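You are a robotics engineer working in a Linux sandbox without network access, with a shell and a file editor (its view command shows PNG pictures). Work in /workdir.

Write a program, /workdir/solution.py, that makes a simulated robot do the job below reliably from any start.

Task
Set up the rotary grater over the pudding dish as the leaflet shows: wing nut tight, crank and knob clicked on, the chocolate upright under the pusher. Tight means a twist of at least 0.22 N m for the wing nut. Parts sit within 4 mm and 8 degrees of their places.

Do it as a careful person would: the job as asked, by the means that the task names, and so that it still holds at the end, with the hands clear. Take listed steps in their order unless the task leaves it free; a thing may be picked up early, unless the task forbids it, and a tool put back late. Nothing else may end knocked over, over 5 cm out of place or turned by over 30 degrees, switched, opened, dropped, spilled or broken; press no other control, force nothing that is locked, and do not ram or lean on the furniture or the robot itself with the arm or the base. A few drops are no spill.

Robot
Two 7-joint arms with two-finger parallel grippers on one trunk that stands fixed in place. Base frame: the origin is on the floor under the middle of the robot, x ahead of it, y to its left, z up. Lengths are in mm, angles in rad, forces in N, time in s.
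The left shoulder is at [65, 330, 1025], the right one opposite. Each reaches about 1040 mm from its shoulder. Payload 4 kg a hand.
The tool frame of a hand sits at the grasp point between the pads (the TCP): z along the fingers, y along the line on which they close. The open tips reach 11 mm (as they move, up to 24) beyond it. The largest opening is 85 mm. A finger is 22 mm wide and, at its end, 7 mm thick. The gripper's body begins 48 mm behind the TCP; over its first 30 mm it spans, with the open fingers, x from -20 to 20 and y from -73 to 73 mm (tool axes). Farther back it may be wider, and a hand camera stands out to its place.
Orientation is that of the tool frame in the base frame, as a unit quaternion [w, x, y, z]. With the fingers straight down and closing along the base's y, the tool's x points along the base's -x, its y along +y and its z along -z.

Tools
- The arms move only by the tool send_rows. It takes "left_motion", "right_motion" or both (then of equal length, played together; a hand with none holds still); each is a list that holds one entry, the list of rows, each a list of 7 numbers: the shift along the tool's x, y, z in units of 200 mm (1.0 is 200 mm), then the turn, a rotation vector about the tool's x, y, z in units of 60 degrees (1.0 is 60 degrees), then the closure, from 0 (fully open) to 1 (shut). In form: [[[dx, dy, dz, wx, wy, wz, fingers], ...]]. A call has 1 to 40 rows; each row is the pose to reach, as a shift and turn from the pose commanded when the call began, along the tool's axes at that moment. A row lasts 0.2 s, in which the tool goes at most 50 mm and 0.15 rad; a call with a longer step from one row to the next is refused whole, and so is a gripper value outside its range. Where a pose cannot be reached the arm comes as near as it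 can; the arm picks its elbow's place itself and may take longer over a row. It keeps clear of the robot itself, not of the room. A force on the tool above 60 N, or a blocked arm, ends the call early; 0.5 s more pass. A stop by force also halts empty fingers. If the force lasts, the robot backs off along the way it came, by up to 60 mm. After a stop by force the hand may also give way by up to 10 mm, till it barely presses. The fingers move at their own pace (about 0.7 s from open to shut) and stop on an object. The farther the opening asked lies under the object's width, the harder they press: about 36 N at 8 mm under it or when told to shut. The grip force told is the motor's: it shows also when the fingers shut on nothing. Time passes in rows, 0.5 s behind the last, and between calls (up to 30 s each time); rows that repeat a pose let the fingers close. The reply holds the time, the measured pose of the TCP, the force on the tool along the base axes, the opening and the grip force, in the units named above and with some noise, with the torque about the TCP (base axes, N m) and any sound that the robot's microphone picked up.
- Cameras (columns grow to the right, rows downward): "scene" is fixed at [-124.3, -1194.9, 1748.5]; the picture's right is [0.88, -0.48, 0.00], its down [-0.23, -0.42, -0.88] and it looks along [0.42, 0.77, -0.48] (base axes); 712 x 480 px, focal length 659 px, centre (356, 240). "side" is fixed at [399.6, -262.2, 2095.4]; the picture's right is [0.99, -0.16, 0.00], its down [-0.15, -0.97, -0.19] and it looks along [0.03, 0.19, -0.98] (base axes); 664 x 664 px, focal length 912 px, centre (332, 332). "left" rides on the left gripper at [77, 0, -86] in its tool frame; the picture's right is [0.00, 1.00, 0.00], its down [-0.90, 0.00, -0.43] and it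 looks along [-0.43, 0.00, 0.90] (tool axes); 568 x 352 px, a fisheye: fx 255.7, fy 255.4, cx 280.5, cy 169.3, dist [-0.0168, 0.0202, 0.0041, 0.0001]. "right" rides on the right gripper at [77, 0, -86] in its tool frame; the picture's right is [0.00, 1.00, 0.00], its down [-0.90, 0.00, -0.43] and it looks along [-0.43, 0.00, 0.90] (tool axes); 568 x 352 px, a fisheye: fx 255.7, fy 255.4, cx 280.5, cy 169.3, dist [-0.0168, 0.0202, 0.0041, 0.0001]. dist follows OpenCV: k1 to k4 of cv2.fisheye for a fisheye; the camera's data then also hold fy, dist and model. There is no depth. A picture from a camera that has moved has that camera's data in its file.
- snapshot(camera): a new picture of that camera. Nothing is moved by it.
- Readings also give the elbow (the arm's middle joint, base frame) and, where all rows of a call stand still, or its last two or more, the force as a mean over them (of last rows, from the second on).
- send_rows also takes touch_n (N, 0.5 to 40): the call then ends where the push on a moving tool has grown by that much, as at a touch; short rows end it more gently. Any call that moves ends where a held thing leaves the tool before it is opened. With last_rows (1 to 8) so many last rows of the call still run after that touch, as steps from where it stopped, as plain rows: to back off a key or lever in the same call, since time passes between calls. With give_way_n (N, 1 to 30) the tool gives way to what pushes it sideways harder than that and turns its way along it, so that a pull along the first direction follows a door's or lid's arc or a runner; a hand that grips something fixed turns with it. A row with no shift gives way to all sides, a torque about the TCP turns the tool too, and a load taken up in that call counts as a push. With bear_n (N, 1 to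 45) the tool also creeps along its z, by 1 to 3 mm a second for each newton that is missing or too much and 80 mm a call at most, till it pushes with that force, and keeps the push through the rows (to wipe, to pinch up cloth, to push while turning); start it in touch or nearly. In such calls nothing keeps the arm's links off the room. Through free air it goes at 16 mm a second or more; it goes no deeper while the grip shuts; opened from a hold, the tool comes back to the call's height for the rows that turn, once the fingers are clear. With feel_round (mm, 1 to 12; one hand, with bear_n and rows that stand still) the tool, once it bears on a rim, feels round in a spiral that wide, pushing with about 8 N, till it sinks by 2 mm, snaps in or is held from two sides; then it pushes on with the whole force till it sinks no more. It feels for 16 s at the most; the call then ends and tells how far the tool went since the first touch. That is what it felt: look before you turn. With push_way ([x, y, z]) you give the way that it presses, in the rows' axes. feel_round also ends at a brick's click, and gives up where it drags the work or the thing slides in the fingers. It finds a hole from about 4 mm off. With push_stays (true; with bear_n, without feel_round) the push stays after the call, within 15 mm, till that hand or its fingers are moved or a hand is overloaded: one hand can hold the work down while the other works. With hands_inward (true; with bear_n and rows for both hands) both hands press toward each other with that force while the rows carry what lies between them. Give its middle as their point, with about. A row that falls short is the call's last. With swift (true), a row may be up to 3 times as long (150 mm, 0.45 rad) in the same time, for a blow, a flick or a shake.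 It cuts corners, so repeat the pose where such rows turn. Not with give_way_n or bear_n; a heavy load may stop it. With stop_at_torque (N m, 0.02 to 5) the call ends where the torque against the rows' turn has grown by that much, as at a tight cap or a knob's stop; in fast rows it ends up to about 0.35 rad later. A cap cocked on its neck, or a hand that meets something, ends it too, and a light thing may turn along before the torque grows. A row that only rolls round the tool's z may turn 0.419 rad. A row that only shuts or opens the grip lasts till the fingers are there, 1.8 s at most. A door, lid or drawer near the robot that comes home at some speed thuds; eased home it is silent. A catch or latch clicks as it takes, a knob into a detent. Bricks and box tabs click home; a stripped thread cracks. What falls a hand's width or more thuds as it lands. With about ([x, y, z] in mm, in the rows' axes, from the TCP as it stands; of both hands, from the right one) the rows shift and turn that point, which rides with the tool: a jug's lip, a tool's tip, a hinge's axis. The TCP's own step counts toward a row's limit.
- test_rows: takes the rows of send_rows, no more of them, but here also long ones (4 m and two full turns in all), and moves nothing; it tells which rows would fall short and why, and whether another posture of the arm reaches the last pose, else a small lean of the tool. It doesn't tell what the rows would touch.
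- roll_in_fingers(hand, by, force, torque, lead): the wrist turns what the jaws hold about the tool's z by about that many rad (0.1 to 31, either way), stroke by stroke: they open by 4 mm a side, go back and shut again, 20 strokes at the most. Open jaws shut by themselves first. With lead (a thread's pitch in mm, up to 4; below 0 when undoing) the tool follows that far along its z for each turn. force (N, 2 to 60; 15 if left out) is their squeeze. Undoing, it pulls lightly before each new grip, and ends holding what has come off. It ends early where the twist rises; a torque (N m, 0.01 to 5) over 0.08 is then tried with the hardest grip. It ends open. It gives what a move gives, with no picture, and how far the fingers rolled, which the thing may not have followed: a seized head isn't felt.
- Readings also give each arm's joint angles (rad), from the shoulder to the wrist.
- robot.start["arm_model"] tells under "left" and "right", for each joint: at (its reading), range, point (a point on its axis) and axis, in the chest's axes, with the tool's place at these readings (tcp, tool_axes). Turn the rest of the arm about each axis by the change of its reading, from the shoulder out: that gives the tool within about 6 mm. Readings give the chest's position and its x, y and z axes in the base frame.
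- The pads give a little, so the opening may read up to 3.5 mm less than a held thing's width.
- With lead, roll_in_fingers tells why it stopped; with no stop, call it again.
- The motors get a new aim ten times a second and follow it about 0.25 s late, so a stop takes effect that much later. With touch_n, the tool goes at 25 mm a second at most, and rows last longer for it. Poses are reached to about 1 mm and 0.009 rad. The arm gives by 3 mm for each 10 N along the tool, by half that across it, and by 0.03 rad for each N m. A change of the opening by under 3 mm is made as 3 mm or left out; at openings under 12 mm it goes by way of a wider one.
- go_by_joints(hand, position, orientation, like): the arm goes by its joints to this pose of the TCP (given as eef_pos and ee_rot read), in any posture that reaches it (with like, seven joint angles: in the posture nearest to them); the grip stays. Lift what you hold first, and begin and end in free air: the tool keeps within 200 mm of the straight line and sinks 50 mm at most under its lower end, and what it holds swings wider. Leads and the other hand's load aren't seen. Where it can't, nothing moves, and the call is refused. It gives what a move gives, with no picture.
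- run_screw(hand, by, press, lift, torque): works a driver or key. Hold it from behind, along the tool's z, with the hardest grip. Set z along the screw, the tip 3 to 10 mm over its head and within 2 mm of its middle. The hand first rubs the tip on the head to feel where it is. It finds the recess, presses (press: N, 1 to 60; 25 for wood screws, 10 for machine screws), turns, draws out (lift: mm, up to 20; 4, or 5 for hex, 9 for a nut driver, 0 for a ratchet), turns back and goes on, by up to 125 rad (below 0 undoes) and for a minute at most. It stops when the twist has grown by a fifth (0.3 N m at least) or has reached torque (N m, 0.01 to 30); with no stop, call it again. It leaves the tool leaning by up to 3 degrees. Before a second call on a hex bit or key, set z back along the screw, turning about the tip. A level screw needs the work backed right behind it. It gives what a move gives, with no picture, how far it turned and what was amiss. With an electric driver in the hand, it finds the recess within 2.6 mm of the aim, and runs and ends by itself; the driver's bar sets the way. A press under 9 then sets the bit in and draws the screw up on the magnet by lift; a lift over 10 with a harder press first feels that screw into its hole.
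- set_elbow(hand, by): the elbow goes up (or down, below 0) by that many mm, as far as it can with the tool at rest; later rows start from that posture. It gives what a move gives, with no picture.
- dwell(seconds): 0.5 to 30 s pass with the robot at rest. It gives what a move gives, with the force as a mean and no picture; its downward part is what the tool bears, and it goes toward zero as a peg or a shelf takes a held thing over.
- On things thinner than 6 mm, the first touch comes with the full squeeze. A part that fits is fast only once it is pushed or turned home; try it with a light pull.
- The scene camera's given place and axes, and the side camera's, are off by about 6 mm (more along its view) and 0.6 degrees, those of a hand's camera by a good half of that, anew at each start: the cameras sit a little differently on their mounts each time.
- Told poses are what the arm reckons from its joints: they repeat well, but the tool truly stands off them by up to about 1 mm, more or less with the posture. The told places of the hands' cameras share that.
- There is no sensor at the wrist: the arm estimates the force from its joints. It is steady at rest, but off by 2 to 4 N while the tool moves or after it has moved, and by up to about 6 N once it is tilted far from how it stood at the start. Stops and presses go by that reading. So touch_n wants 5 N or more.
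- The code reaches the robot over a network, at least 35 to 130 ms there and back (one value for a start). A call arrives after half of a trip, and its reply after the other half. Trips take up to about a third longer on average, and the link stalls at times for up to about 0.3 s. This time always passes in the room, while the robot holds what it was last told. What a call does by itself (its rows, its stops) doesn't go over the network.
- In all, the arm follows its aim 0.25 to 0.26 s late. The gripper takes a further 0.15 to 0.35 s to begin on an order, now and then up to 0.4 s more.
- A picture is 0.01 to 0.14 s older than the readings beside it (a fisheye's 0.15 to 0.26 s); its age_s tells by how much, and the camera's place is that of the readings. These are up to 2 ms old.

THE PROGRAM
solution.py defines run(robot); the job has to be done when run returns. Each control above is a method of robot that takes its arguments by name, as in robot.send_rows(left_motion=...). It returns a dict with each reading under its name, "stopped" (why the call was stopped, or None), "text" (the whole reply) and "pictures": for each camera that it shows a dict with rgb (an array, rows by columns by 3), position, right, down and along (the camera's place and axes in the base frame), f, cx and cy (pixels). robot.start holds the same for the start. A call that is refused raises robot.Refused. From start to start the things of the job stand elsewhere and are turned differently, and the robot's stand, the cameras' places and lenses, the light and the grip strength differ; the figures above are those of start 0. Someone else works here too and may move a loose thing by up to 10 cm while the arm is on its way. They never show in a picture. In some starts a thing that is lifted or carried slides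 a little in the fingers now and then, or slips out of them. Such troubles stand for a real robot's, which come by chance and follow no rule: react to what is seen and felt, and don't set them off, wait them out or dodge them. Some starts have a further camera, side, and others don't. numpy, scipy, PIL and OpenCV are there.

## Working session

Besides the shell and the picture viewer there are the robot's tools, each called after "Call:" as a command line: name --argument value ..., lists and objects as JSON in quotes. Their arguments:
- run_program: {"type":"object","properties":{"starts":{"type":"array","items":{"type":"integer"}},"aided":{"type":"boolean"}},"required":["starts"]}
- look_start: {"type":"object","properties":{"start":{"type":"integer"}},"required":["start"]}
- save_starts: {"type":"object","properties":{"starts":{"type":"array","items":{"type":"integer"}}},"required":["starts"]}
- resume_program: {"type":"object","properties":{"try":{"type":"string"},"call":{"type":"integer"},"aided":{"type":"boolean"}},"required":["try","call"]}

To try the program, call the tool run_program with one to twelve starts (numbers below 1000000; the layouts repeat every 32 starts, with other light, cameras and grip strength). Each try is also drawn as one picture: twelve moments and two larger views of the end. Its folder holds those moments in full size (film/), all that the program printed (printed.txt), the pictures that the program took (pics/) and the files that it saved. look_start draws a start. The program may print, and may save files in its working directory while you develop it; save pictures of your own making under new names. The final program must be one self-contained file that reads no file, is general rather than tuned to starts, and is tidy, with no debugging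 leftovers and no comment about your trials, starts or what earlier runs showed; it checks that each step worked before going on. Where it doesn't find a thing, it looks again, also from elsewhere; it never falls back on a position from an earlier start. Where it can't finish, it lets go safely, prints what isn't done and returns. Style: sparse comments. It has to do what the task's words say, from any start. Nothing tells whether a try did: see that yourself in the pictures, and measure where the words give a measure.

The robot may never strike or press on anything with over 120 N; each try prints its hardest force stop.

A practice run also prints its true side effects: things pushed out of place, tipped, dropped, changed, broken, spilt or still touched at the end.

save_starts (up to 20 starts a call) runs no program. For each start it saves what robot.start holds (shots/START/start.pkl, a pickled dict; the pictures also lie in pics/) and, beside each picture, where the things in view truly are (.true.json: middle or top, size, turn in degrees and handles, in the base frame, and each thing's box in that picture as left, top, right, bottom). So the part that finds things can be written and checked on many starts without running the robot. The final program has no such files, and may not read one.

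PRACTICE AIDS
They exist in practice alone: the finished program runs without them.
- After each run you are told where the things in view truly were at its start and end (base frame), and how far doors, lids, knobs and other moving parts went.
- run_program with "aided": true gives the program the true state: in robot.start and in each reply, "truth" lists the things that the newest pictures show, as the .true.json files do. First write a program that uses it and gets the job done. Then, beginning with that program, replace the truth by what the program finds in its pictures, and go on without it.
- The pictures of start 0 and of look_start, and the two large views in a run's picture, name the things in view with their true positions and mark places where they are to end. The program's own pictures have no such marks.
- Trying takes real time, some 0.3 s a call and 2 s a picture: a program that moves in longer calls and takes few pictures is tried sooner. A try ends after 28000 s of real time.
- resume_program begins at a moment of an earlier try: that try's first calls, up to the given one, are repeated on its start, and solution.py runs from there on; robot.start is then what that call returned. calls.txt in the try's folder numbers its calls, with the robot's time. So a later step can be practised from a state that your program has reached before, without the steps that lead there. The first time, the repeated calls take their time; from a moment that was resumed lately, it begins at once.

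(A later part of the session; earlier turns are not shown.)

Call:
run_program --starts '[126,128,129,130,131,132,133,134,135,136,137,138]' --aided false

```text
start 126: the program ran to its end; ended at 1000 s after 557 calls; force stops 0; side effects: none; picture: runs/059_start126/film.png
truly, at the start (base frame, mm): grater base middle [498.0, 86.0, 927.0], turned -91.0 degrees; grater housing middle [536.0, 287.0, 965.0], turned -95.0 degrees; thick washer middle [401.0, 234.0, 904.0], turned 134.0 degrees; pudding dish middle [637.0, 300.0, 918.0], turned 101.0 degrees; grater drum middle [656.0, 202.0, 929.0], turned -97.0 degrees; grater hopper middle [647.0, 57.0, 920.0], turned 120.0 degrees; chocolate chunk middle [673.0, -47.0, 915.0], turned -8.0 degrees; grater pusher middle [450.0, -64.0, 928.0], turned 101.0 degrees; wing nut middle [381.0, 59.0, 909.0], turned -81.0 degrees; grater crank middle [610.0, -76.0, 915.0], turned 93.0 degrees; crank knob middle [433.0, 336.0, 912.0], turned 142.0 degrees; fridge door middle [311.0, 681.0, 1262.0], turned to 0.0 degrees (shut 0.0, open 112.0); small burner cap middle [569.0, -302.0, 931.0], turned -90.0 degrees; small burner crown middle [569.0, -302.0, 923.0], turned -90.0 degrees; pan support middle [569.0, -302.0, 931.0], turned -90.0 degrees; drum rest middle [656.0, 205.0, 906.0], turned -89.0 degrees
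truly, at the end (base frame, mm): grater base middle [496.0, 87.0, 927.0], turned -91.0 degrees; grater housing middle [489.0, 55.0, 983.0], turned -92.0 degrees; thick washer middle [454.0, 58.0, 929.0], turned 85.0 degrees; pudding dish middle [512.0, 124.0, 927.0], turned -116.0 degrees; grater drum middle [511.0, 55.0, 1007.0], turned 179.0 degrees; grater hopper middle [511.0, 57.0, 1057.0], turned 89.0 degrees; chocolate chunk middle [511.0, 57.0, 1045.0], turned -1.0 degrees; grater pusher middle [512.0, 57.0, 1088.0], turned 89.0 degrees; wing nut middle [453.0, 58.0, 942.0], turned -154.0 degrees; grater crank middle [509.0, 8.0, 984.0], turned -82.0 degrees; crank knob middle [509.0, -4.0, 956.0], turned 178.0 degrees; front left knob middle [443.0, -374.0, 921.0], turned to 0.0 degrees (shut 0.0, open 160.0); oven mode dial middle [335.0, -279.0, 808.0], turned to 0.0 degrees (shut 0.0, open 270.0); back left knob middle [443.0, -427.0, 921.0], turned to 0.0 degrees (shut 0.0, open 160.0); fridge door middle [311.0, 681.0, 1262.0], turned to 0.0 degrees (shut 0.0, open 112.0)
truly, parts that move: fridge door turns from 0 (shut) to 112 (open) degrees: 0 at the start, 0 to 0 on the way, 0 at the end; front left knob turns from 0 (shut) to 160 (open) degrees: 0 at the start, 0 to 0 on the way, 0 at the end; oven mode dial turns from 0 (shut) to 270 (open) degrees: 0 at the start, 0 to 0 on the way, 0 at the end; back left knob turns from 0 (shut) to 160 (open) degrees: 0 at the start, 0 to 0 on the way, 0 at the end; top left drawer unit drawer slides from 0 (shut) to 470 (open) mm: 0 at the start, 0 to 0 on the way, 0 at the end; second left drawer unit drawer slides from 0 (shut) to 470 (open) mm: 0 at the start, 0 to 0 on the way, 0 at the end
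trying again: the chocolate has slipped out of the fingers
the grater is set up

start 128: the program ran to its end; ended at 1336 s after 774 calls; force stops 0; side effects: none; picture: runs/059_start128/film.png
truly, at the start (base frame, mm): grater base middle [499.0, -32.0, 927.0], turned -90.0 degrees; grater housing middle [428.0, 128.0, 965.0], turned -53.0 degrees; thick washer middle [652.0, -74.0, 904.0], turned -180.0 degrees; pudding dish middle [564.0, 151.0, 918.0], turned -103.0 degrees; grater drum middle [612.0, 45.0, 929.0], turned -87.0 degrees; grater hopper middle [489.0, -254.0, 920.0], turned -102.0 degrees; chocolate chunk middle [403.0, -68.0, 915.0], turned -31.0 degrees; grater pusher middle [517.0, -161.0, 928.0], turned -103.0 degrees; wing nut middle [419.0, -202.0, 909.0], turned -116.0 degrees; grater crank middle [600.0, -114.0, 915.0], turned -72.0 degrees; crank knob middle [579.0, -226.0, 912.0], turned -137.0 degrees; small burner cap middle [569.0, -452.0, 931.0], turned -90.0 degrees; drum rest middle [612.0, 48.0, 906.0], turned -79.0 degrees; small burner crown middle [569.0, -452.0, 923.0], turned -90.0 degrees; pan support middle [569.0, -452.0, 931.0], turned -90.0 degrees; front left knob middle [443.0, -524.0, 921.0], turned to 0.0 degrees (shut 0.0, open 160.0)
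truly, at the end (base frame, mm): grater base middle [499.0, -33.0, 927.0], turned -89.0 degrees; grater housing middle [494.0, -65.0, 983.0], turned -91.0 degrees; thick washer middle [458.0, -63.0, 929.0], turned 111.0 degrees; pudding dish middle [515.0, 5.0, 927.0], turned 102.0 degrees; grater drum middle [516.0, -64.0, 1007.0], turned -1.0 degrees; grater hopper middle [515.0, -62.0, 1057.0], turned -90.0 degrees; chocolate chunk middle [514.0, -63.0, 1044.0], turned 3.0 degrees; grater pusher middle [514.0, -62.0, 1087.0], turned -90.0 degrees; wing nut middle [458.0, -63.0, 942.0], turned -152.0 degrees; grater crank middle [515.0, -111.0, 984.0], turned -15.0 degrees; crank knob middle [515.0, -123.0, 956.0], turned 179.0 degrees; fridge door middle [311.0, 531.0, 1262.0], turned to 0.0 degrees (shut 0.0, open 112.0); oven mode dial middle [335.0, -429.0, 808.0], turned to 0.0 degrees (shut 0.0, open 270.0); front left knob middle [443.0, -524.0, 921.0], turned to 0.0 degrees (shut 0.0, open 160.0)
truly, parts that move: front left knob turns from 0 (shut) to 160 (open) degrees: 0 at the start, 0 to 0 on the way, 0 at the end; oven mode dial turns from 0 (shut) to 270 (open) degrees: 0 at the start, 0 to 0 on the way, 0 at the end; top left drawer unit drawer slides from 0 (shut) to 470 (open) mm: 0 at the start, 0 to 0 on the way, 0 at the end; fridge door turns from 0 (shut) to 112 (open) degrees: 0 at the start, 0 to 0 on the way, 0 at the end; second left drawer unit drawer slides from 0 (shut) to 470 (open) mm: 0 at the start, 0 to 0 on the way, 0 at the end
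the grater is set up

start 129: the program ran to its end; ended at 1216 s after 658 calls; force stops 0; side effects: none; picture: runs/059_start129/film.png
truly, at the start (base frame, mm): grater base middle [531.0, -82.0, 927.0], turned -91.0 degrees; grater housing middle [563.0, 81.0, 965.0], turned 48.0 degrees; thick washer middle [477.0, -281.0, 904.0], turned -147.0 degrees; pudding dish middle [702.0, 102.0, 918.0], turned -101.0 degrees; grater drum middle [664.0, -49.0, 929.0], turned -90.0 degrees; grater hopper middle [645.0, -147.0, 920.0], turned 70.0 degrees; chocolate chunk middle [674.0, -219.0, 915.0], turned -178.0 degrees; grater pusher middle [728.0, -201.0, 928.0], turned 89.0 degrees; wing nut middle [471.0, 58.0, 909.0], turned 73.0 degrees; grater crank middle [584.0, -249.0, 915.0], turned 64.0 degrees; crank knob middle [422.0, -60.0, 912.0], turned 93.0 degrees; fridge door middle [361.0, 481.0, 1262.0], turned to 0.0 degrees (shut 0.0, open 112.0); drum rest middle [663.0, -46.0, 906.0], turned -81.0 degrees
truly, at the end (base frame, mm): grater base middle [530.0, -83.0, 927.0], turned -91.0 degrees; grater housing middle [524.0, -115.0, 983.0], turned -91.0 degrees; thick washer middle [487.0, -112.0, 929.0], turned -138.0 degrees; pudding dish middle [547.0, -46.0, 927.0], turned 174.0 degrees; grater drum middle [546.0, -114.0, 1007.0], turned -174.0 degrees; grater hopper middle [546.0, -113.0, 1057.0], turned 89.0 degrees; chocolate chunk middle [544.0, -112.0, 1045.0], turned -179.0 degrees; grater pusher middle [544.0, -112.0, 1088.0], turned 89.0 degrees; wing nut middle [488.0, -112.0, 942.0], turned -33.0 degrees; grater crank middle [546.0, -161.0, 983.0], turned -9.0 degrees; crank knob middle [546.0, -173.0, 956.0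], turned 179.0 degrees; fridge door middle [361.0, 481.0, 1262.0], turned to 0.0 degrees (shut 0.0, open 112.0)
truly, parts that move: fridge door turns from 0 (shut) to 112 (open) degrees: 0 at the start, 0 to 0 on the way, 0 at the end; top left drawer unit drawer slides from 0 (shut) to 470 (open) mm: 0 at the start, 0 to 0 on the way, 0 at the end; front left knob turns from 0 (shut) to 160 (open) degrees: 0 at the start, 0 to 0 on the way, 0 at the end; second left drawer unit drawer slides from 0 (shut) to 470 (open) mm: 0 at the start, 0 to 0 on the way, 0 at the end; oven mode dial turns from 0 (shut) to 270 (open) degrees: 0 at the start, 0 to 0 on the way, 0 at the end; back left knob turns from 0 (shut) to 160 (open) degrees: 0 at the start, 0 to 0 on the way, 0 at the end
trying again: the housing has slipped out of the fingers
the grater is set up

start 130: the program ran to its end; ended at 1067 s after 549 calls; force stops 0; side effects: none; picture: runs/059_start130/film.png
truly, at the start (base frame, mm): grater base middle [549.0, 18.0, 927.0], turned -90.0 degrees; grater housing middle [498.0, 187.0, 965.0], turned 140.0 degrees; thick washer middle [434.0, -8.0, 904.0], turned -149.0 degrees; pudding dish middle [606.0, 202.0, 918.0], turned -70.0 degrees; grater drum middle [692.0, 93.0, 929.0], turned -111.0 degrees; grater hopper middle [709.0, -66.0, 920.0], turned 108.0 degrees; chocolate chunk middle [675.0, 0.0, 915.0], turned 171.0 degrees; grater pusher middle [710.0, -169.0, 928.0], turned -167.0 degrees; wing nut middle [639.0, -97.0, 909.0], turned 87.0 degrees; grater crank middle [560.0, -171.0, 915.0], turned 49.0 degrees; crank knob middle [439.0, -96.0, 912.0], turned -74.0 degrees; front left knob middle [493.0, -474.0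, 921.0], turned to 0.0 degrees (shut 0.0, open 160.0); small burner cap middle [619.0, -402.0, 931.0], turned -90.0 degrees; small burner crown middle [619.0, -402.0, 923.0], turned -90.0 degrees; pan support middle [619.0, -402.0, 931.0], turned -90.0 degrees; oven mode dial middle [385.0, -379.0, 808.0], turned to 0.0 degrees (shut 0.0, open 270.0)
truly, at the end (base frame, mm): grater base middle [548.0, 17.0, 927.0], turned -90.0 degrees; grater housing middle [543.0, -16.0, 983.0], turned -90.0 degrees; thick washer middle [507.0, -13.0, 929.0], turned 176.0 degrees; pudding dish middle [564.0, 55.0, 927.0], turned 164.0 degrees; grater drum middle [565.0, -14.0, 1007.0], turned 0.0 degrees; grater hopper middle [565.0, -13.0, 1057.0], turned 90.0 degrees; chocolate chunk middle [565.0, -13.0, 1044.0], turned 179.0 degrees; grater pusher middle [565.0, -12.0, 1087.0], turned -90.0 degrees; wing nut middle [507.0, -13.0, 942.0], turned 33.0 degrees; grater crank middle [564.0, -61.0, 983.0], turned -176.0 degrees; crank knob middle [564.0, -73.0, 956.0], turned 180.0 degrees; fridge door middle [361.0, 581.0, 1262.0], turned to 0.0 degrees (shut 0.0, open 112.0); oven mode dial middle [385.0, -379.0, 808.0], turned to 0.0 degrees (shut 0.0, open 270.0); front left knob middle [493.0, -474.0, 921.0], turned to 0.0 degrees (shut 0.0, open 160.0)
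truly, parts that move: front left knob turns from 0 (shut) to 160 (open) degrees: 0 at the start, 0 to 0 on the way, 0 at the end; oven mode dial turns from 0 (shut) to 270 (open) degrees: 0 at the start, 0 to 0 on the way, 0 at the end; back left knob turns from 0 (shut) to 160 (open) degrees: 0 at the start, 0 to 0 on the way, 0 at the end; fridge door turns from 0 (shut) to 112 (open) degrees: 0 at the start, 0 to 0 on the way, 0 at the end; top left drawer unit drawer slides from 0 (shut) to 470 (open) mm: 0 at the start, 0 to 0 on the way, 0 at the end; second left drawer unit drawer slides from 0 (shut) to 470 (open) mm: 0 at the start, 0 to 0 on the way, 0 at the end
the grater is set up

start 131: the program ran to its end; ended at 1117 s after 601 calls; force stops 0; side effects: none; picture: runs/059_start131/film.png
truly, at the start (base frame, mm): grater base middle [511.0, 71.0, 927.0], turned -95.0 degrees; grater housing middle [558.0, 249.0, 965.0], turned 77.0 degrees; thick washer middle [494.0, -75.0, 904.0], turned -10.0 degrees; pudding dish middle [696.0, 243.0, 918.0], turned -88.0 degrees; grater drum middle [704.0, 143.0, 929.0], turned -98.0 degrees; grater hopper middle [637.0, -33.0, 920.0], turned 56.0 degrees; chocolate chunk middle [448.0, -97.0, 915.0], turned 61.0 degrees; grater pusher middle [723.0, -151.0, 928.0], turned -176.0 degrees; wing nut middle [524.0, -131.0, 909.0], turned 62.0 degrees; grater crank middle [596.0, -131.0, 915.0], turned -107.0 degrees; crank knob middle [619.0, 75.0, 912.0], turned 142.0 degrees; drum rest middle [704.0, 146.0, 906.0], turned -90.0 degrees; front left knob middle [493.0, -424.0, 921.0], turned to 0.0 degrees (shut 0.0, open 160.0); oven mode dial middle [385.0, -329.0, 808.0],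 turned to 0.0 degrees (shut 0.0, open 270.0); top left drawer unit drawer middle [628.0, 58.0, 780.0], slid to 0.0 (shut 0.0, open 470.0); small burner cap middle [619.0, -352.0, 931.0], turned -90.0 degrees
truly, at the end (base frame, mm): grater base middle [510.0, 71.0, 927.0], turned -95.0 degrees; grater housing middle [501.0, 40.0, 983.0], turned -95.0 degrees; thick washer middle [466.0, 46.0, 929.0], turned -133.0 degrees; pudding dish middle [529.0, 107.0, 927.0], turned 83.0 degrees; grater drum middle [523.0, 39.0, 1007.0], turned -6.0 degrees; grater hopper middle [523.0, 40.0, 1057.0], turned 84.0 degrees; chocolate chunk middle [521.0, 40.0, 1045.0], turned 85.0 degrees; grater pusher middle [521.0, 40.0, 1088.0], turned -96.0 degrees; wing nut middle [466.0, 45.0, 942.0], turned 14.0 degrees; grater crank middle [520.0, -8.0, 984.0], turned -11.0 degrees; crank knob middle [520.0, -20.0, 956.0], turned 172.0 degrees; fridge door middle [361.0, 631.0, 1262.0], turned to 0.0 degrees (shut 0.0, open 112.0); oven mode dial middle [385.0, -329.0, 808.0], turned to 0.0 degrees (shut 0.0, open 270.0); front left knob middle [493.0, -424.0, 921.0], turned to 0.0 degrees (shut 0.0, open 160.0); back left knob middle [493.0, -477.0, 921.0], turned to 0.0 degrees (shut 0.0, open 160.0)
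truly, parts that move: front left knob turns from 0 (shut) to 160 (open) degrees: 0 at the start, 0 to 0 on the way, 0 at the end; oven mode dial turns from 0 (shut) to 270 (open) degrees: 0 at the start, 0 to 0 on the way, 0 at the end; top left drawer unit drawer slides from 0 (shut) to 470 (open) mm: 0 at the start, 0 to 0 on the way, 0 at the end; back left knob turns from 0 (shut) to 160 (open) degrees: 0 at the start, 0 to 0 on the way, 0 at the end; fridge door turns from 0 (shut) to 112 (open) degrees: 0 at the start, 0 to 0 on the way, 0 at the end; second left drawer unit drawer slides from 0 (shut) to 470 (open) mm: 0 at the start, 0 to 0 on the way, 0 at the end
the grater is set up

start 132: the program ran to its end; ended at 1110 s after 605 calls; force stops 0; side effects: none; picture: runs/059_start132/film.png
truly, at the start (base frame, mm): grater base middle [586.0, 7.0, 927.0], turned -98.0 degrees; grater housing middle [604.0, 189.0, 965.0], turned -2.0 degrees; thick washer middle [478.0, -79.0, 904.0], turned 97.0 degrees; pudding dish middle [714.0, 199.0, 918.0], turned -100.0 degrees; grater drum middle [727.0, 54.0, 929.0], turned -104.0 degrees; grater hopper middle [761.0, -135.0, 920.0], turned -9.0 degrees; chocolate chunk middle [513.0, 144.0, 915.0], turned -143.0 degrees; grater pusher middle [607.0, -208.0, 928.0], turned 109.0 degrees; wing nut middle [534.0, -147.0, 909.0], turned -62.0 degrees; grater crank middle [702.0, -216.0, 915.0], turned -42.0 degrees; crank knob middle [653.0, -144.0, 912.0], turned -75.0 degrees; back left knob middle [543.0, -527.0, 921.0], turned to 0.0 degrees (shut 0.0, open 160.0); front left knob middle [543.0, -474.0, 921.0], turned to 0.0 degrees (shut 0.0, open 160.0); drum rest middle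 [727.0, 57.0, 906.0], turned -96.0 degrees; steel pot middle [671.0, -712.0, 1007.0], turned -68.0 degrees; top left drawer unit drawer middle [678.0, 8.0, 780.0], slid to 0.0 (shut 0.0, open 470.0)
truly, at the end (base frame, mm): grater base middle [585.0, 6.0, 927.0], turned -98.0 degrees; grater housing middle [574.0, -25.0, 983.0], turned -98.0 degrees; thick washer middle [540.0, -17.0, 929.0], turned 94.0 degrees; pudding dish middle [606.0, 41.0, 927.0], turned 129.0 degrees; grater drum middle [596.0, -27.0, 1007.0], turned 172.0 degrees; grater hopper middle [597.0, -25.0, 1057.0], turned 82.0 degrees; chocolate chunk middle [596.0, -27.0, 1044.0], turned 175.0 degrees; grater pusher middle [596.0, -24.0, 1087.0], turned 82.0 degrees; wing nut middle [540.0, -18.0, 942.0], turned -166.0 degrees; grater crank middle [590.0, -74.0, 983.0], turned -11.0 degrees; crank knob middle [589.0, -86.0, 956.0], turned -7.0 degrees; fridge door middle [411.0, 581.0, 1262.0], turned to 0.0 degrees (shut 0.0, open 112.0)
truly, parts that move: back left knob turns from 0 (shut) to 160 (open) degrees: 0 at the start, 0 to 0 on the way, 0 at the end; front left knob turns from 0 (shut) to 160 (open) degrees: 0 at the start, 0 to 0 on the way, 0 at the end; top left drawer unit drawer slides from 0 (shut) to 470 (open) mm: 0 at the start, 0 to 0 on the way, 0 at the end; oven mode dial turns from 0 (shut) to 270 (open) degrees: 0 at the start, 0 to 0 on the way, 0 at the end; fridge door turns from 0 (shut) to 112 (open) degrees: 0 at the start, 0 to 0 on the way, 0 at the end; second left drawer unit drawer slides from 0 (shut) to 470 (open) mm: 0 at the start, 0 to 0 on the way, 0 at the end
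trying again: the knob doesn't go in
the grater is set up

start 133: the program ran to its end; ended at 1021 s after 544 calls; force stops 0; side effects: none; picture: runs/059_start133/film.png
truly, at the start (base frame, mm): grater base middle [477.0, 141.0, 927.0], turned -84.0 degrees; grater housing middle [545.0, 316.0, 965.0], turned -114.0 degrees; thick washer middle [656.0, 98.0, 904.0], turned 78.0 degrees; pudding dish middle [661.0, 295.0, 918.0], turned 4.0 degrees; grater drum middle [652.0, 182.0, 929.0], turned -88.0 degrees; grater hopper middle [574.0, -26.0, 920.0], turned -158.0 degrees; chocolate chunk middle [658.0, 26.0, 915.0], turned 112.0 degrees; grater pusher middle [393.0, -7.0, 928.0], turned 49.0 degrees; wing nut middle [453.0, -21.0, 909.0], turned -32.0 degrees; grater crank middle [649.0, -112.0, 915.0], turned 151.0 degrees; crank knob middle [527.0, -106.0, 912.0], turned -94.0 degrees; front left knob middle [443.0, -374.0, 921.0], turned to 0.0 degrees (shut 0.0, open 160.0); small burner cap middle [569.0, -302.0, 931.0], turned -90.0 degrees; small burner crown middle [569.0, -302.0, 923.0], turned -90.0 degrees; pan support middle [569.0, -302.0, 931.0], turned -90.0 degrees; back left knob middle [443.0, -427.0, 921.0], turned to 0.0 degrees (shut 0.0, open 160.0)
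truly, at the end (base frame, mm): grater base middle [477.0, 141.0, 927.0], turned -84.0 degrees; grater housing middle [474.0, 108.0, 983.0], turned -84.0 degrees; thick washer middle [438.0, 106.0, 929.0], turned 31.0 degrees; pudding dish middle [490.0, 181.0, 927.0], turned -101.0 degrees; grater drum middle [496.0, 112.0, 1007.0], turned -173.0 degrees; grater hopper middle [496.0, 113.0, 1057.0], turned -84.0 degrees; chocolate chunk middle [498.0, 113.0, 1045.0], turned 96.0 degrees; grater pusher middle [498.0, 113.0, 1088.0], turned 96.0 degrees; wing nut middle [438.0, 107.0, 942.0], turned 172.0 degrees; grater crank middle [500.0, 65.0, 984.0], turned -167.0 degrees; crank knob middle [500.0, 52.0, 956.0], turned -174.0 degrees; front left knob middle [443.0, -374.0, 921.0], turned to 0.0 degrees (shut 0.0, open 160.0); oven mode dial middle [335.0, -279.0, 808.0], turned to 0.0 degrees (shut 0.0, open 270.0); back left knob middle [443.0, -427.0, 921.0], turned to 0.0 degrees (shut 0.0, open 160.0); fridge door middle [311.0, 681.0, 1262.0], turned to 0.0 degrees (shut 0.0, open 112.0)
truly, parts that move: front left knob turns from 0 (shut) to 160 (open) degrees: 0 at the start, 0 to 0 on the way, 0 at the end; back left knob turns from 0 (shut) to 160 (open) degrees: 0 at the start, 0 to 0 on the way, 0 at the end; oven mode dial turns from 0 (shut) to 270 (open) degrees: 0 at the start, 0 to 0 on the way, 0 at the end; top left drawer unit drawer slides from 0 (shut) to 470 (open) mm: 0 at the start, 0 to 0 on the way, 0 at the end; fridge door turns from 0 (shut) to 112 (open) degrees: 0 at the start, 0 to 0 on the way, 0 at the end; second left drawer unit drawer slides from 0 (shut) to 470 (open) mm: 0 at the start, 0 to 0 on the way, 0 at the end
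the grater is set up

start 134: the program ran to its end; ended at 1014 s after 543 calls; force stops 0; side effects: none; picture: runs/059_start134/film.png
truly, at the start (base frame, mm): grater base middle [629.0, 56.0, 927.0], turned -87.0 degrees; grater housing middle [544.0, 227.0, 965.0], turned 20.0 degrees; thick washer middle [496.0, 124.0, 904.0], turned 143.0 degrees; pudding dish middle [719.0, 252.0, 918.0], turned -114.0 degrees; grater drum middle [768.0, 137.0, 929.0], turned -90.0 degrees; grater hopper middle [745.0, -9.0, 920.0], turned 6.0 degrees; chocolate chunk middle [509.0, -80.0, 915.0], turned -177.0 degrees; grater pusher middle [520.0, 55.0, 928.0], turned 53.0 degrees; wing nut middle [640.0, 237.0, 909.0], turned -25.0 degrees; grater crank middle [671.0, -143.0, 915.0], turned 88.0 degrees; crank knob middle [560.0, -75.0, 912.0], turned 90.0 degrees; fridge door middle [411.0, 631.0, 1262.0], turned to 0.0 degrees (shut 0.0, open 112.0); oven mode dial middle [435.0, -329.0, 808.0], turned to 0.0 degrees (shut 0.0, open 270.0); front left knob middle [543.0, -424.0, 921.0], turned to 0.0 degrees (shut 0.0, open 160.0); small burner cap middle [669.0, -352.0, 931.0], turned -90.0 degrees
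truly, at the end (base frame, mm): grater base middle [629.0, 56.0, 927.0], turned -87.0 degrees; grater housing middle [625.0, 23.0, 983.0], turned -87.0 degrees; thick washer middle [588.0, 23.0, 929.0], turned 142.0 degrees; pudding dish middle [643.0, 94.0, 927.0], turned 159.0 degrees; grater drum middle [646.0, 26.0, 1007.0], turned -177.0 degrees; grater hopper middle [647.0, 27.0, 1057.0], turned -87.0 degrees; chocolate chunk middle [645.0, 27.0, 1044.0], turned -177.0 degrees; grater pusher middle [647.0, 28.0, 1087.0], turned 93.0 degrees; wing nut middle [589.0, 24.0, 942.0], turned -149.0 degrees; grater crank middle [649.0, -21.0, 983.0], turned 1.0 degrees; crank knob middle [651.0, -33.0, 956.0], turned -177.0 degrees; fridge door middle [411.0, 631.0, 1262.0], turned to 0.0 degrees (shut 0.0, open 112.0); oven mode dial middle [435.0, -329.0, 808.0], turned to 0.0 degrees (shut 0.0, open 270.0)
truly, parts that move: fridge door turns from 0 (shut) to 112 (open) degrees: 0 at the start, 0 to 0 on the way, 0 at the end; oven mode dial turns from 0 (shut) to 270 (open) degrees: 0 at the start, 0 to 0 on the way, 0 at the end; front left knob turns from 0 (shut) to 160 (open) degrees: 0 at the start, 0 to 0 on the way, 0 at the end; top left drawer unit drawer slides from 0 (shut) to 470 (open) mm: 0 at the start, 0 to 0 on the way, 0 at the end; back left knob turns from 0 (shut) to 160 (open) degrees: 0 at the start, 0 to 0 on the way, 0 at the end; second left drawer unit drawer slides from 0 (shut) to 470 (open) mm: 0 at the start, 0 to 0 on the way, 0 at the end
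the grater is set up

start 135: the program ran to its end; ended at 1113 s after 583 calls; force stops 0; side effects: none; picture: runs/059_start135/film.png
truly, at the start (base frame, mm): grater base middle [536.0, 57.0, 927.0], turned -84.0 degrees; grater housing middle [561.0, 246.0, 965.0], turned 72.0 degrees; thick washer middle [418.0, 14.0, 904.0], turned -152.0 degrees; pudding dish middle [678.0, 249.0, 918.0], turned -95.0 degrees; grater drum middle [687.0, 137.0, 929.0], turned -87.0 degrees; grater hopper middle [663.0, -107.0, 920.0], turned -106.0 degrees; chocolate chunk middle [649.0, -28.0, 915.0], turned 9.0 degrees; grater pusher middle [701.0, -40.0, 928.0], turned 138.0 degrees; wing nut middle [658.0, 25.0, 909.0], turned -156.0 degrees; grater crank middle [541.0, -107.0, 915.0], turned -142.0 degrees; crank knob middle [552.0, -173.0, 912.0], turned 86.0 degrees; front left knob middle [493.0, -424.0, 921.0], turned to 0.0 degrees (shut 0.0, open 160.0); oven mode dial middle [385.0, -329.0, 808.0], turned to 0.0 degrees (shut 0.0, open 270.0); small burner cap middle [619.0, -352.0, 931.0], turned -90.0 degrees; small burner crown middle [619.0, -352.0, 923.0], turned -90.0 degrees; pan support middle [619.0, -352.0, 931.0], turned -90.0 degrees
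truly, at the end (base frame, mm): grater base middle [534.0, 56.0, 927.0], turned -84.0 degrees; grater housing middle [532.0, 23.0, 983.0], turned -85.0 degrees; thick washer middle [496.0, 22.0, 929.0], turned 6.0 degrees; pudding dish middle [546.0, 95.0, 927.0], turned 147.0 degrees; grater drum middle [554.0, 27.0, 1007.0], turned -174.0 degrees; grater hopper middle [554.0, 28.0, 1057.0], turned -84.0 degrees; chocolate chunk middle [555.0, 28.0, 1045.0], turned 10.0 degrees; grater pusher middle [555.0, 29.0, 1088.0], turned 96.0 degrees; wing nut middle [495.0, 22.0, 942.0], turned -14.0 degrees; grater crank middle [558.0, -21.0, 984.0], turned -160.0 degrees; crank knob middle [558.0, -33.0, 956.0], turned -177.0 degrees; fridge door middle [361.0, 631.0, 1262.0], turned to 0.0 degrees (shut 0.0, open 112.0); oven mode dial middle [385.0, -329.0, 808.0], turned to 0.0 degrees (shut 0.0, open 270.0); front left knob middle [493.0, -424.0, 921.0], turned to 0.0 degrees (shut 0.0, open 160.0); back left knob middle [493.0, -477.0, 921.0], turned to 0.0 degrees (shut 0.0, open 160.0)
truly, parts that move: front left knob turns from 0 (shut) to 160 (open) degrees: 0 at the start, 0 to 0 on the way, 0 at the end; oven mode dial turns from 0 (shut) to 270 (open) degrees: 0 at the start, 0 to 0 on the way, 0 at the end; back left knob turns from 0 (shut) to 160 (open) degrees: 0 at the start, 0 to 0 on the way, 0 at the end; fridge door turns from 0 (shut) to 112 (open) degrees: 0 at the start, 0 to 0 on the way, 0 at the end; top left drawer unit drawer slides from 0 (shut) to 470 (open) mm: 0 at the start, 0 to 0 on the way, 0 at the end; second left drawer unit drawer slides from 0 (shut) to 470 (open) mm: 0 at the start, 0 to 0 on the way, 0 at the end
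the grater is set up

start 136: the program ran to its end; ended at 340 s after 162 calls; force stops 0; side effects: none; picture: runs/059_start136/film.png
truly, at the start (base frame, mm): grater base middle [554.0, -70.0, 927.0], turned -89.0 degrees; grater housing middle [494.0, 109.0, 965.0], turned 46.0 degrees; thick washer middle [438.0, -141.0, 904.0], turned -169.0 degrees; pudding dish middle [614.0, 146.0, 918.0], turned -146.0 degrees; grater drum middle [695.0, 5.0, 929.0], turned -99.0 degrees; grater hopper middle [693.0, -99.0, 920.0], turned -100.0 degrees; chocolate chunk middle [700.0, -237.0, 915.0], turned -153.0 degrees; grater pusher middle [639.0, -265.0, 928.0], turned 107.0 degrees; wing nut middle [480.0, -197.0, 909.0], turned -76.0 degrees; grater crank middle [564.0, -233.0, 915.0], turned -13.0 degrees; crank knob middle [440.0, -70.0, 912.0], turned 110.0 degrees; drum rest middle [695.0, 8.0, 906.0], turned -90.0 degrees; top left drawer unit drawer middle [628.0, -42.0, 780.0], slid to 0.0 (shut 0.0, open 470.0); grater leaflet middle [853.0, -40.0, 1033.0], turned -88.0 degrees
truly, at the end (base frame, mm): grater base middle [554.0, -70.0, 927.0], turned -89.0 degrees; grater housing middle [398.0, 92.0, 942.0], turned 61.0 degrees; thick washer middle [438.0, -141.0, 904.0], turned -169.0 degrees; pudding dish middle [614.0, 146.0, 918.0], turned -146.0 degrees; grater drum middle [695.0, 5.0, 929.0], turned -99.0 degrees; grater hopper middle [693.0, -99.0, 920.0], turned -100.0 degrees; chocolate chunk middle [700.0, -237.0, 915.0], turned -153.0 degrees; grater pusher middle [639.0, -265.0, 928.0], turned 107.0 degrees; wing nut middle [480.0, -197.0, 909.0], turned -76.0 degrees; grater crank middle [564.0, -233.0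, 915.0], turned -13.0 degrees; crank knob middle [440.0, -70.0, 912.0], turned 110.0 degrees; fridge door middle [361.0, 531.0, 1262.0], turned to 0.0 degrees (shut 0.0, open 112.0); oven mode dial middle [385.0, -429.0, 808.0], turned to 0.0 degrees (shut 0.0, open 270.0)
truly, parts that move: top left drawer unit drawer slides from 0 (shut) to 470 (open) mm: 0 at the start, 0 to 0 on the way, 0 at the end; oven mode dial turns from 0 (shut) to 270 (open) degrees: 0 at the start, 0 to 0 on the way, 0 at the end; second left drawer unit drawer slides from 0 (shut) to 470 (open) mm: 0 at the start, 0 to 0 on the way, 0 at the end; fridge door turns from 0 (shut) to 112 (open) degrees: 0 at the start, 0 to 0 on the way, 0 at the end; front left knob turns from 0 (shut) to 160 (open) degrees: 0 at the start, 0 to 0 on the way, 0 at the end
trying again: the housing has slipped out of the fingers
trying again: the right arm is hindered
trying again: the right arm is hindered
trying again: the right arm is hindered
trying again: the right arm is hindered
trying again: the right arm is hindered
trying again: the right arm is hindered
trying again: the right arm is hindered
trying again: the right arm is hindered
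trying again: the right arm is hindered
giving up: too many things went wrong
not done: the housing isn't mounted; the washer isn't mounted; the nut isn't mounted; the dish isn't mounted; the drum isn't mounted; the crank isn't mounted; the knob isn't mounted; the hopper isn't mounted; the chocolate isn't mounted; the pusher isn't mounted; the wing nut isn't tight

start 137: the program ran to its end; ended at 1002 s after 540 calls; force stops 0; side effects: none; picture: runs/059_start137/film.png
truly, at the start (base frame, mm): grater base middle [520.0, -47.0, 927.0], turned -88.0 degrees; grater housing middle [450.0, 159.0, 965.0], turned -90.0 degrees; thick washer middle [432.0, 75.0, 904.0], turned 27.0 degrees; pudding dish middle [630.0, 164.0, 918.0], turned -178.0 degrees; grater drum middle [645.0, 59.0, 929.0], turned -102.0 degrees; grater hopper middle [409.0, -179.0, 920.0], turned 169.0 degrees; chocolate chunk middle [669.0, -80.0, 915.0], turned -85.0 degrees; grater pusher middle [626.0, -174.0, 928.0], turned 109.0 degrees; wing nut middle [527.0, -244.0, 909.0], turned -107.0 degrees; grater crank middle [597.0, -247.0, 915.0], turned -140.0 degrees; crank knob middle [493.0, -189.0, 918.0], turned -101.0 degrees; small burner cap middle [569.0, -452.0, 931.0], turned -90.0 degrees; small burner crown middle [569.0, -452.0, 923.0], turned -90.0 degrees; front left knob middle [443.0, -524.0, 921.0], turned to 0.0 degrees (shut 0.0, open 160.0); pan support middle [569.0, -452.0, 931.0], turned -90.0 degrees; oven mode dial middle [335.0, -429.0, 808.0], turned to 0.0 degrees (shut 0.0, open 270.0)
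truly, at the end (base frame, mm): grater base middle [519.0, -48.0, 927.0], turned -88.0 degrees; grater housing middle [514.0, -80.0, 983.0], turned -87.0 degrees; thick washer middle [479.0, -79.0, 929.0], turned -29.0 degrees; pudding dish middle [534.0, -10.0, 927.0], turned 45.0 degrees; grater drum middle [536.0, -78.0, 1007.0], turned 2.0 degrees; grater hopper middle [536.0, -76.0, 1057.0], turned 92.0 degrees; chocolate chunk middle [534.0, -77.0, 1045.0], turned -87.0 degrees; grater pusher middle [534.0, -76.0, 1088.0], turned 92.0 degrees; wing nut middle [479.0, -80.0, 942.0], turned -144.0 degrees; grater crank middle [539.0, -125.0, 984.0], turned -3.0 degrees; crank knob middle [541.0, -137.0, 956.0], turned -177.0 degrees; fridge door middle [311.0, 531.0, 1262.0], turned to 0.0 degrees (shut 0.0, open 112.0); oven mode dial middle [335.0, -429.0, 808.0], turned to 0.0 degrees (shut 0.0, open 270.0); front left knob middle [443.0, -524.0, 921.0], turned to 0.0 degrees (shut 0.0, open 160.0)
truly, parts that move: front left knob turns from 0 (shut) to 160 (open) degrees: 0 at the start, 0 to 0 on the way, 0 at the end; oven mode dial turns from 0 (shut) to 270 (open) degrees: 0 at the start, 0 to 0 on the way, 0 at the end; back left knob turns from 0 (shut) to 160 (open) degrees: 0 at the start, 0 to 0 on the way, 0 at the end; fridge door turns from 0 (shut) to 112 (open) degrees: 0 at the start, 0 to 0 on the way, 0 at the end; top left drawer unit drawer slides from 0 (shut) to 470 (open) mm: 0 at the start, 0 to 0 on the way, 0 at the end; second left drawer unit drawer slides from 0 (shut) to 470 (open) mm: 0 at the start, 0 to 0 on the way, 0 at the end
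the grater is set up

start 138: the program ran to its end; ended at 1091 s after 566 calls; force stops 0; side effects: none; picture: runs/059_start138/film.png
truly, at the start (base frame, mm): grater base middle [518.0, 18.0, 927.0], turned -90.0 degrees; grater housing middle [478.0, 184.0, 965.0], turned -90.0 degrees; thick washer middle [571.0, 157.0, 904.0], turned -26.0 degrees; pudding dish middle [633.0, 209.0, 918.0], turned -82.0 degrees; grater drum middle [649.0, 61.0, 929.0], turned -112.0 degrees; grater hopper middle [644.0, -69.0, 920.0], turned 88.0 degrees; chocolate chunk middle [395.0, 71.0, 915.0], turned 10.0 degrees; grater pusher middle [556.0, -114.0, 928.0], turned -18.0 degrees; wing nut middle [442.0, -180.0, 909.0], turned 3.0 degrees; grater crank middle [646.0, -187.0, 915.0], turned 116.0 degrees; crank knob middle [381.0, -20.0, 912.0], turned 106.0 degrees; small burner cap middle [569.0, -402.0, 931.0], turned -90.0 degrees; small burner crown middle [569.0, -402.0, 923.0], turned -90.0 degrees; pan support middle [569.0, -402.0, 931.0], turned -90.0 degrees; drum rest middle [649.0, 64.0, 906.0], turned -103.0 degrees; front left knob middle [443.0, -474.0, 921.0], turned to 0.0 degrees (shut 0.0, open 160.0)
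truly, at the end (base frame, mm): grater base middle [518.0, 19.0, 927.0], turned -91.0 degrees; grater housing middle [511.0, -13.0, 983.0], turned -92.0 degrees; thick washer middle [475.0, -10.0, 929.0], turned 165.0 degrees; pudding dish middle [535.0, 57.0, 927.0], turned 148.0 degrees; grater drum middle [533.0, -13.0, 1007.0], turned 179.0 degrees; grater hopper middle [533.0, -12.0, 1057.0], turned 88.0 degrees; chocolate chunk middle [532.0, -12.0, 1045.0], turned -2.0 degrees; grater pusher middle [532.0, -12.0, 1088.0], turned -92.0 degrees; wing nut middle [475.0, -10.0, 942.0], turned -22.0 degrees; grater crank middle [531.0, -60.0, 984.0], turned -41.0 degrees; crank knob middle [531.0, -72.0, 956.0], turned -1.0 degrees; fridge door middle [311.0, 581.0, 1262.0], turned to 0.0 degrees (shut 0.0, open 112.0); oven mode dial middle [335.0, -379.0, 808.0], turned to 0.0 degrees (shut 0.0, open 270.0); front left knob middle [443.0, -474.0, 921.0], turned to 0.0 degrees (shut 0.0, open 160.0); back left knob middle [443.0, -527.0, 921.0], turned to 0.0 degrees (shut 0.0, open 160.0)
truly, parts that move: front left knob turns from 0 (shut) to 160 (open) degrees: 0 at the start, 0 to 0 on the way, 0 at the end; oven mode dial turns from 0 (shut) to 270 (open) degrees: 0 at the start, 0 to 0 on the way, 0 at the end; back left knob turns from 0 (shut) to 160 (open) degrees: 0 at the start, 0 to 0 on the way, 0 at the end; top left drawer unit drawer slides from 0 (shut) to 470 (open) mm: 0 at the start, 0 to 0 on the way, 0 at the end; fridge door turns from 0 (shut) to 112 (open) degrees: 0 at the start, 0 to 0 on the way, 0 at the end; second left drawer unit drawer slides from 0 (shut) to 470 (open) mm: 0 at the start, 0 to 0 on the way, 0 at the end
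trying again: the knob lies otherwise than thought
the grater is set up
```

```bash
cd /workdir; cmp solution.py final_059.py && echo same; wc -l solution.py; ls runs/059_start136/ ; cat runs/059_start136/printed.txt | tail -30; tail -40 runs/059_start136/calls.txt | cut -c1-260
```

```text
same
2504 solution.py
calls.txt
film
film.png
pics
printed.txt
solution.py
trying again: the housing has slipped out of the fingers
trying again: the right arm is hindered
trying again: the right arm is hindered
trying again: the right arm is hindered
trying again: the right arm is hindered
trying again: the right arm is hindered
trying again: the right arm is hindered
trying again: the right arm is hindered
trying again: the right arm is hindered
trying again: the right arm is hindered
giving up: too many things went wrong
not done: the housing isn't mounted; the washer isn't mounted; the nut isn't mounted; the dish isn't mounted; the drum isn't mounted; the crank isn't mounted; the knob isn't mounted; the hopper isn't mounted; the chocolate isn't mounted; the pusher isn't mounted; the wing nut isn't tight
96 241.3 s go_by_joints
97 244.2 s go_by_joints
98 246.7 s go_by_joints
99 249.1 s go_by_joints
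100 251.6 s go_by_joints
101 253.3 s go_by_joints
102 254.3 s send_rows
103 255.4 s dwell
104 255.5 s snapshot
105 257.3 s send_rows
106 259.9 s send_rows
107 261.7 s send_rows
108 263.3 s send_rows
109 264.2 s go_by_joints
110 266.0 s go_by_joints
111 267.7 s go_by_joints
112 268.9 s go_by_joints
113 269.8 s send_rows
114 271.2 s send_rows
115 272.5 s send_rows
116 273.9 s send_rows
117 275.2 s send_rows
118 276.6 s send_rows
119 291.3 s send_rows
120 306.4 s send_rows
121 307.7 s send_rows
122 309.9 s send_rows
123 312.6 s send_rows
124 314.6 s send_rows
125 316.2 s send_rows
126 318.5 s send_rows
127 320.7 s send_rows
128 322.9 s send_rows
129 325.3 s go_by_joints
130 326.6 s go_by_joints
131 328.5 s go_by_joints
132 331.3 s go_by_joints
133 334.1 s go_by_joints
134 336.9 s go_by_joints
135 339.7 s go_by_joints
```

View /workdir/runs/059_start136/film.png

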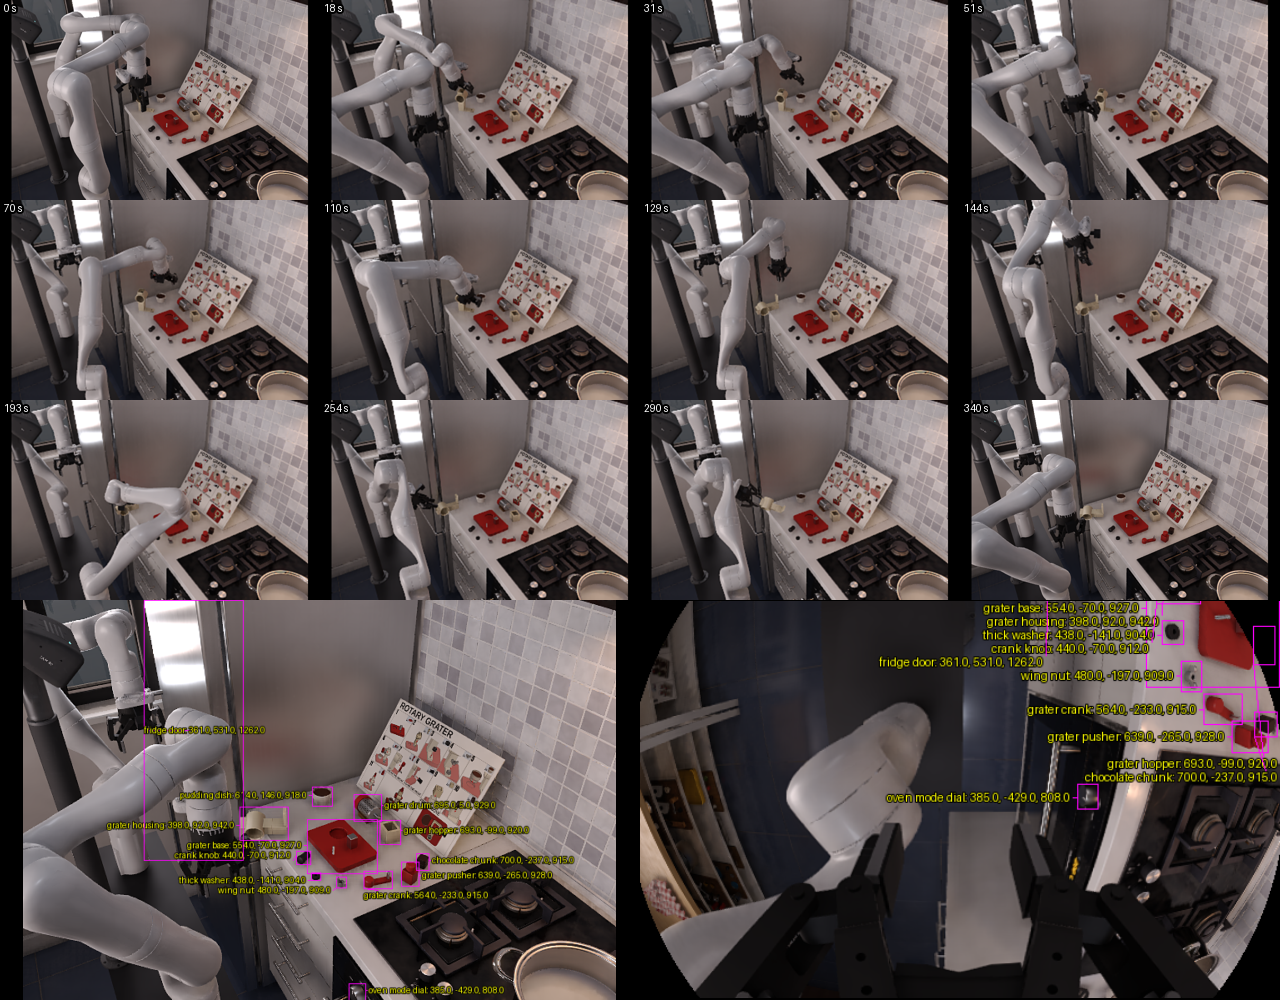

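```bash
cd /workdir; ls src; wc -l src/*; grep -n "hindered" -B22 -A12 solution.py | head -120; cat mk.sh tr.sh; sed -n 40,96p runs/059_start136/calls.txt | tr '\n' ';'
```

```text
a_geom.py
b_view.py
c_parts.py
d_see.py
e_kin.py
f_room.py
g_arm.py
h_plan.py
i_cell.py
j_watch.py
k_handle.py
l_next.py
m_job.py
   149 src/a_geom.py
   111 src/b_view.py
   164 src/c_parts.py
   320 src/d_see.py
    92 src/e_kin.py
   202 src/f_room.py
    99 src/g_arm.py
   273 src/h_plan.py
   143 src/i_cell.py
   263 src/j_watch.py
   111 src/k_handle.py
   106 src/l_next.py
   471 src/m_job.py
  2504 total
1103-        self.check(reply)
1104-
1105-    def open_to(self, opening, T=None):
1106-        self.closure = float(np.clip(1 - opening / 85, 0, 1))
1107-        return self.follow([self.T if T is None else T] * 3)
1108-
1109-    def hop(self, q, T=None, splits=2):
1110-        """Through free air to the posture q; false if the arm has strayed into another one, perhaps part of the way."""
1111-        T = self.chain.forward(q)[2][0] if T is None else T
1112-        try:
1113-            reply = self.cell.call("go_by_joints", hand=self.side, position=T[:3, 3].tolist(), orientation=quaternion(T), like=q.tolist())
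1114-        except self.cell.robot.Refused:
1115-            if splits:
1116-                return self.hop(self.q + 0.45 * (q - self.q), None, splits - 1) and self.hop(q, T, splits - 1)
1117-            reply = self.move(T)
1118-        self.check(reply)
1119-        return np.abs(self.q - q).max() < 0.4
1120-
1121-    def mishap(self, reply):
1122-        if self.holds and self.opening < self.width - 5:
1123-            return f"the {self.holds} has slipped out of the fingers"
1124-        if "out of reach" in reply["text"] or "leant on" in reply["text"]:
1125:            return f"the {self.side} arm is hindered"
1126-        return reply["stopped"]
1127-
1128-    def check(self, reply):
1129-        if self.mishap(reply):
1130-            raise Trouble(self.mishap(reply))
1131-
1132-    def view(self, reply):
1133-        return View(reply["pictures"][self.side], self.mount, apply(self.T, hand_screen(self.opening)))
1134-
1135-    def look(self):
1136-        self.cell.call("dwell", seconds=0.5)
1137-        return self.view(self.cell.robot.snapshot(camera=self.side))
#!/bin/sh
# mk.sh [final | RUNDIR CALL]
cd /workdir
if [ "$1" = final ]; then cat src/[a-z]_*.py > solution.py; exit; fi
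cat src/[a-z]_*.py dev_tail.py > solution.py
if [ -n "$1" ]; then echo "RESUME = ('$1', $2)" >> solution.py; fi
#!/bin/bash
# tr.sh RUN START [FROM TO] : without range, no call lines
f=/workdir/runs/$(printf %03d $1)_start$2/trace.txt
if [ -z "$3" ]; then grep -v '^\[[0-9]* [0-9]*s\] *\. ' $f; else awk -v a=$3 -v b=$4 '{n=substr($1,2)+0} n>=a && n<=b' $f; fi | sed -E 's/^\[([0-9]+) [0-9]+s\] +/\1 /; s/ +/ /g; s/\[ /[/g; s/ \]/]/g; s/; the commanded pose[^|]*//; s/the force on the tool changed by as much as was asked/TOUCH/; s/\(right hand\)|\(left hand\)//g' | cut -c1-${W:-190}
40 73.5 s go_by_joints;41 74.6 s dwell;42 74.7 s snapshot;43 79.1 s go_by_joints;44 80.2 s dwell;45 80.3 s snapshot;46 109.6 s send_rows;47 111.6 s go_by_joints;48 113.6 s go_by_joints;49 114.6 s send_rows;50 115.8 s dwell;51 115.9 s snapshot;52 117.7 s send_rows;53 120.3 s send_rows;54 121.9 s send_rows;55 123.5 s send_rows;56 124.8 s go_by_joints;57 126.4 s send_rows;58 128.7 s send_rows;59 131.1 s send_rows;60 135.1 s go_by_joints;61 136.5 s go_by_joints;62 138.0 s go_by_joints;63 139.1 s dwell;64 139.2 s snapshot;65 141.2 s go_by_joints;66 144.3 s go_by_joints;67 146.8 s go_by_joints;68 149.8 s go_by_joints;69 150.7 s go_by_joints;70 151.8 s dwell;71 151.9 s snapshot;72 154.1 s go_by_joints;73 155.1 s go_by_joints;74 158.5 s go_by_joints;75 159.6 s dwell;76 159.7 s snapshot;77 182.2 s send_rows;78 187.2 s go_by_joints;79 188.3 s dwell;80 188.4 s snapshot;81 189.8 s send_rows;82 191.3 s go_by_joints;83 192.8 s go_by_joints;84 193.9 s dwell;85 194.0 s snapshot;86 195.3 s send_rows;87 197.1 s go_by_joints;88 198.9 s go_by_joints;89 200.0 s dwell;90 200.1 s snapshot;91 229.1 s send_rows;92 232.0 s go_by_joints;93 234.3 s go_by_joints;94 236.7 s go_by_joints;95 239.1 s go_by_joints;96 241.3 s go_by_joints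;
```

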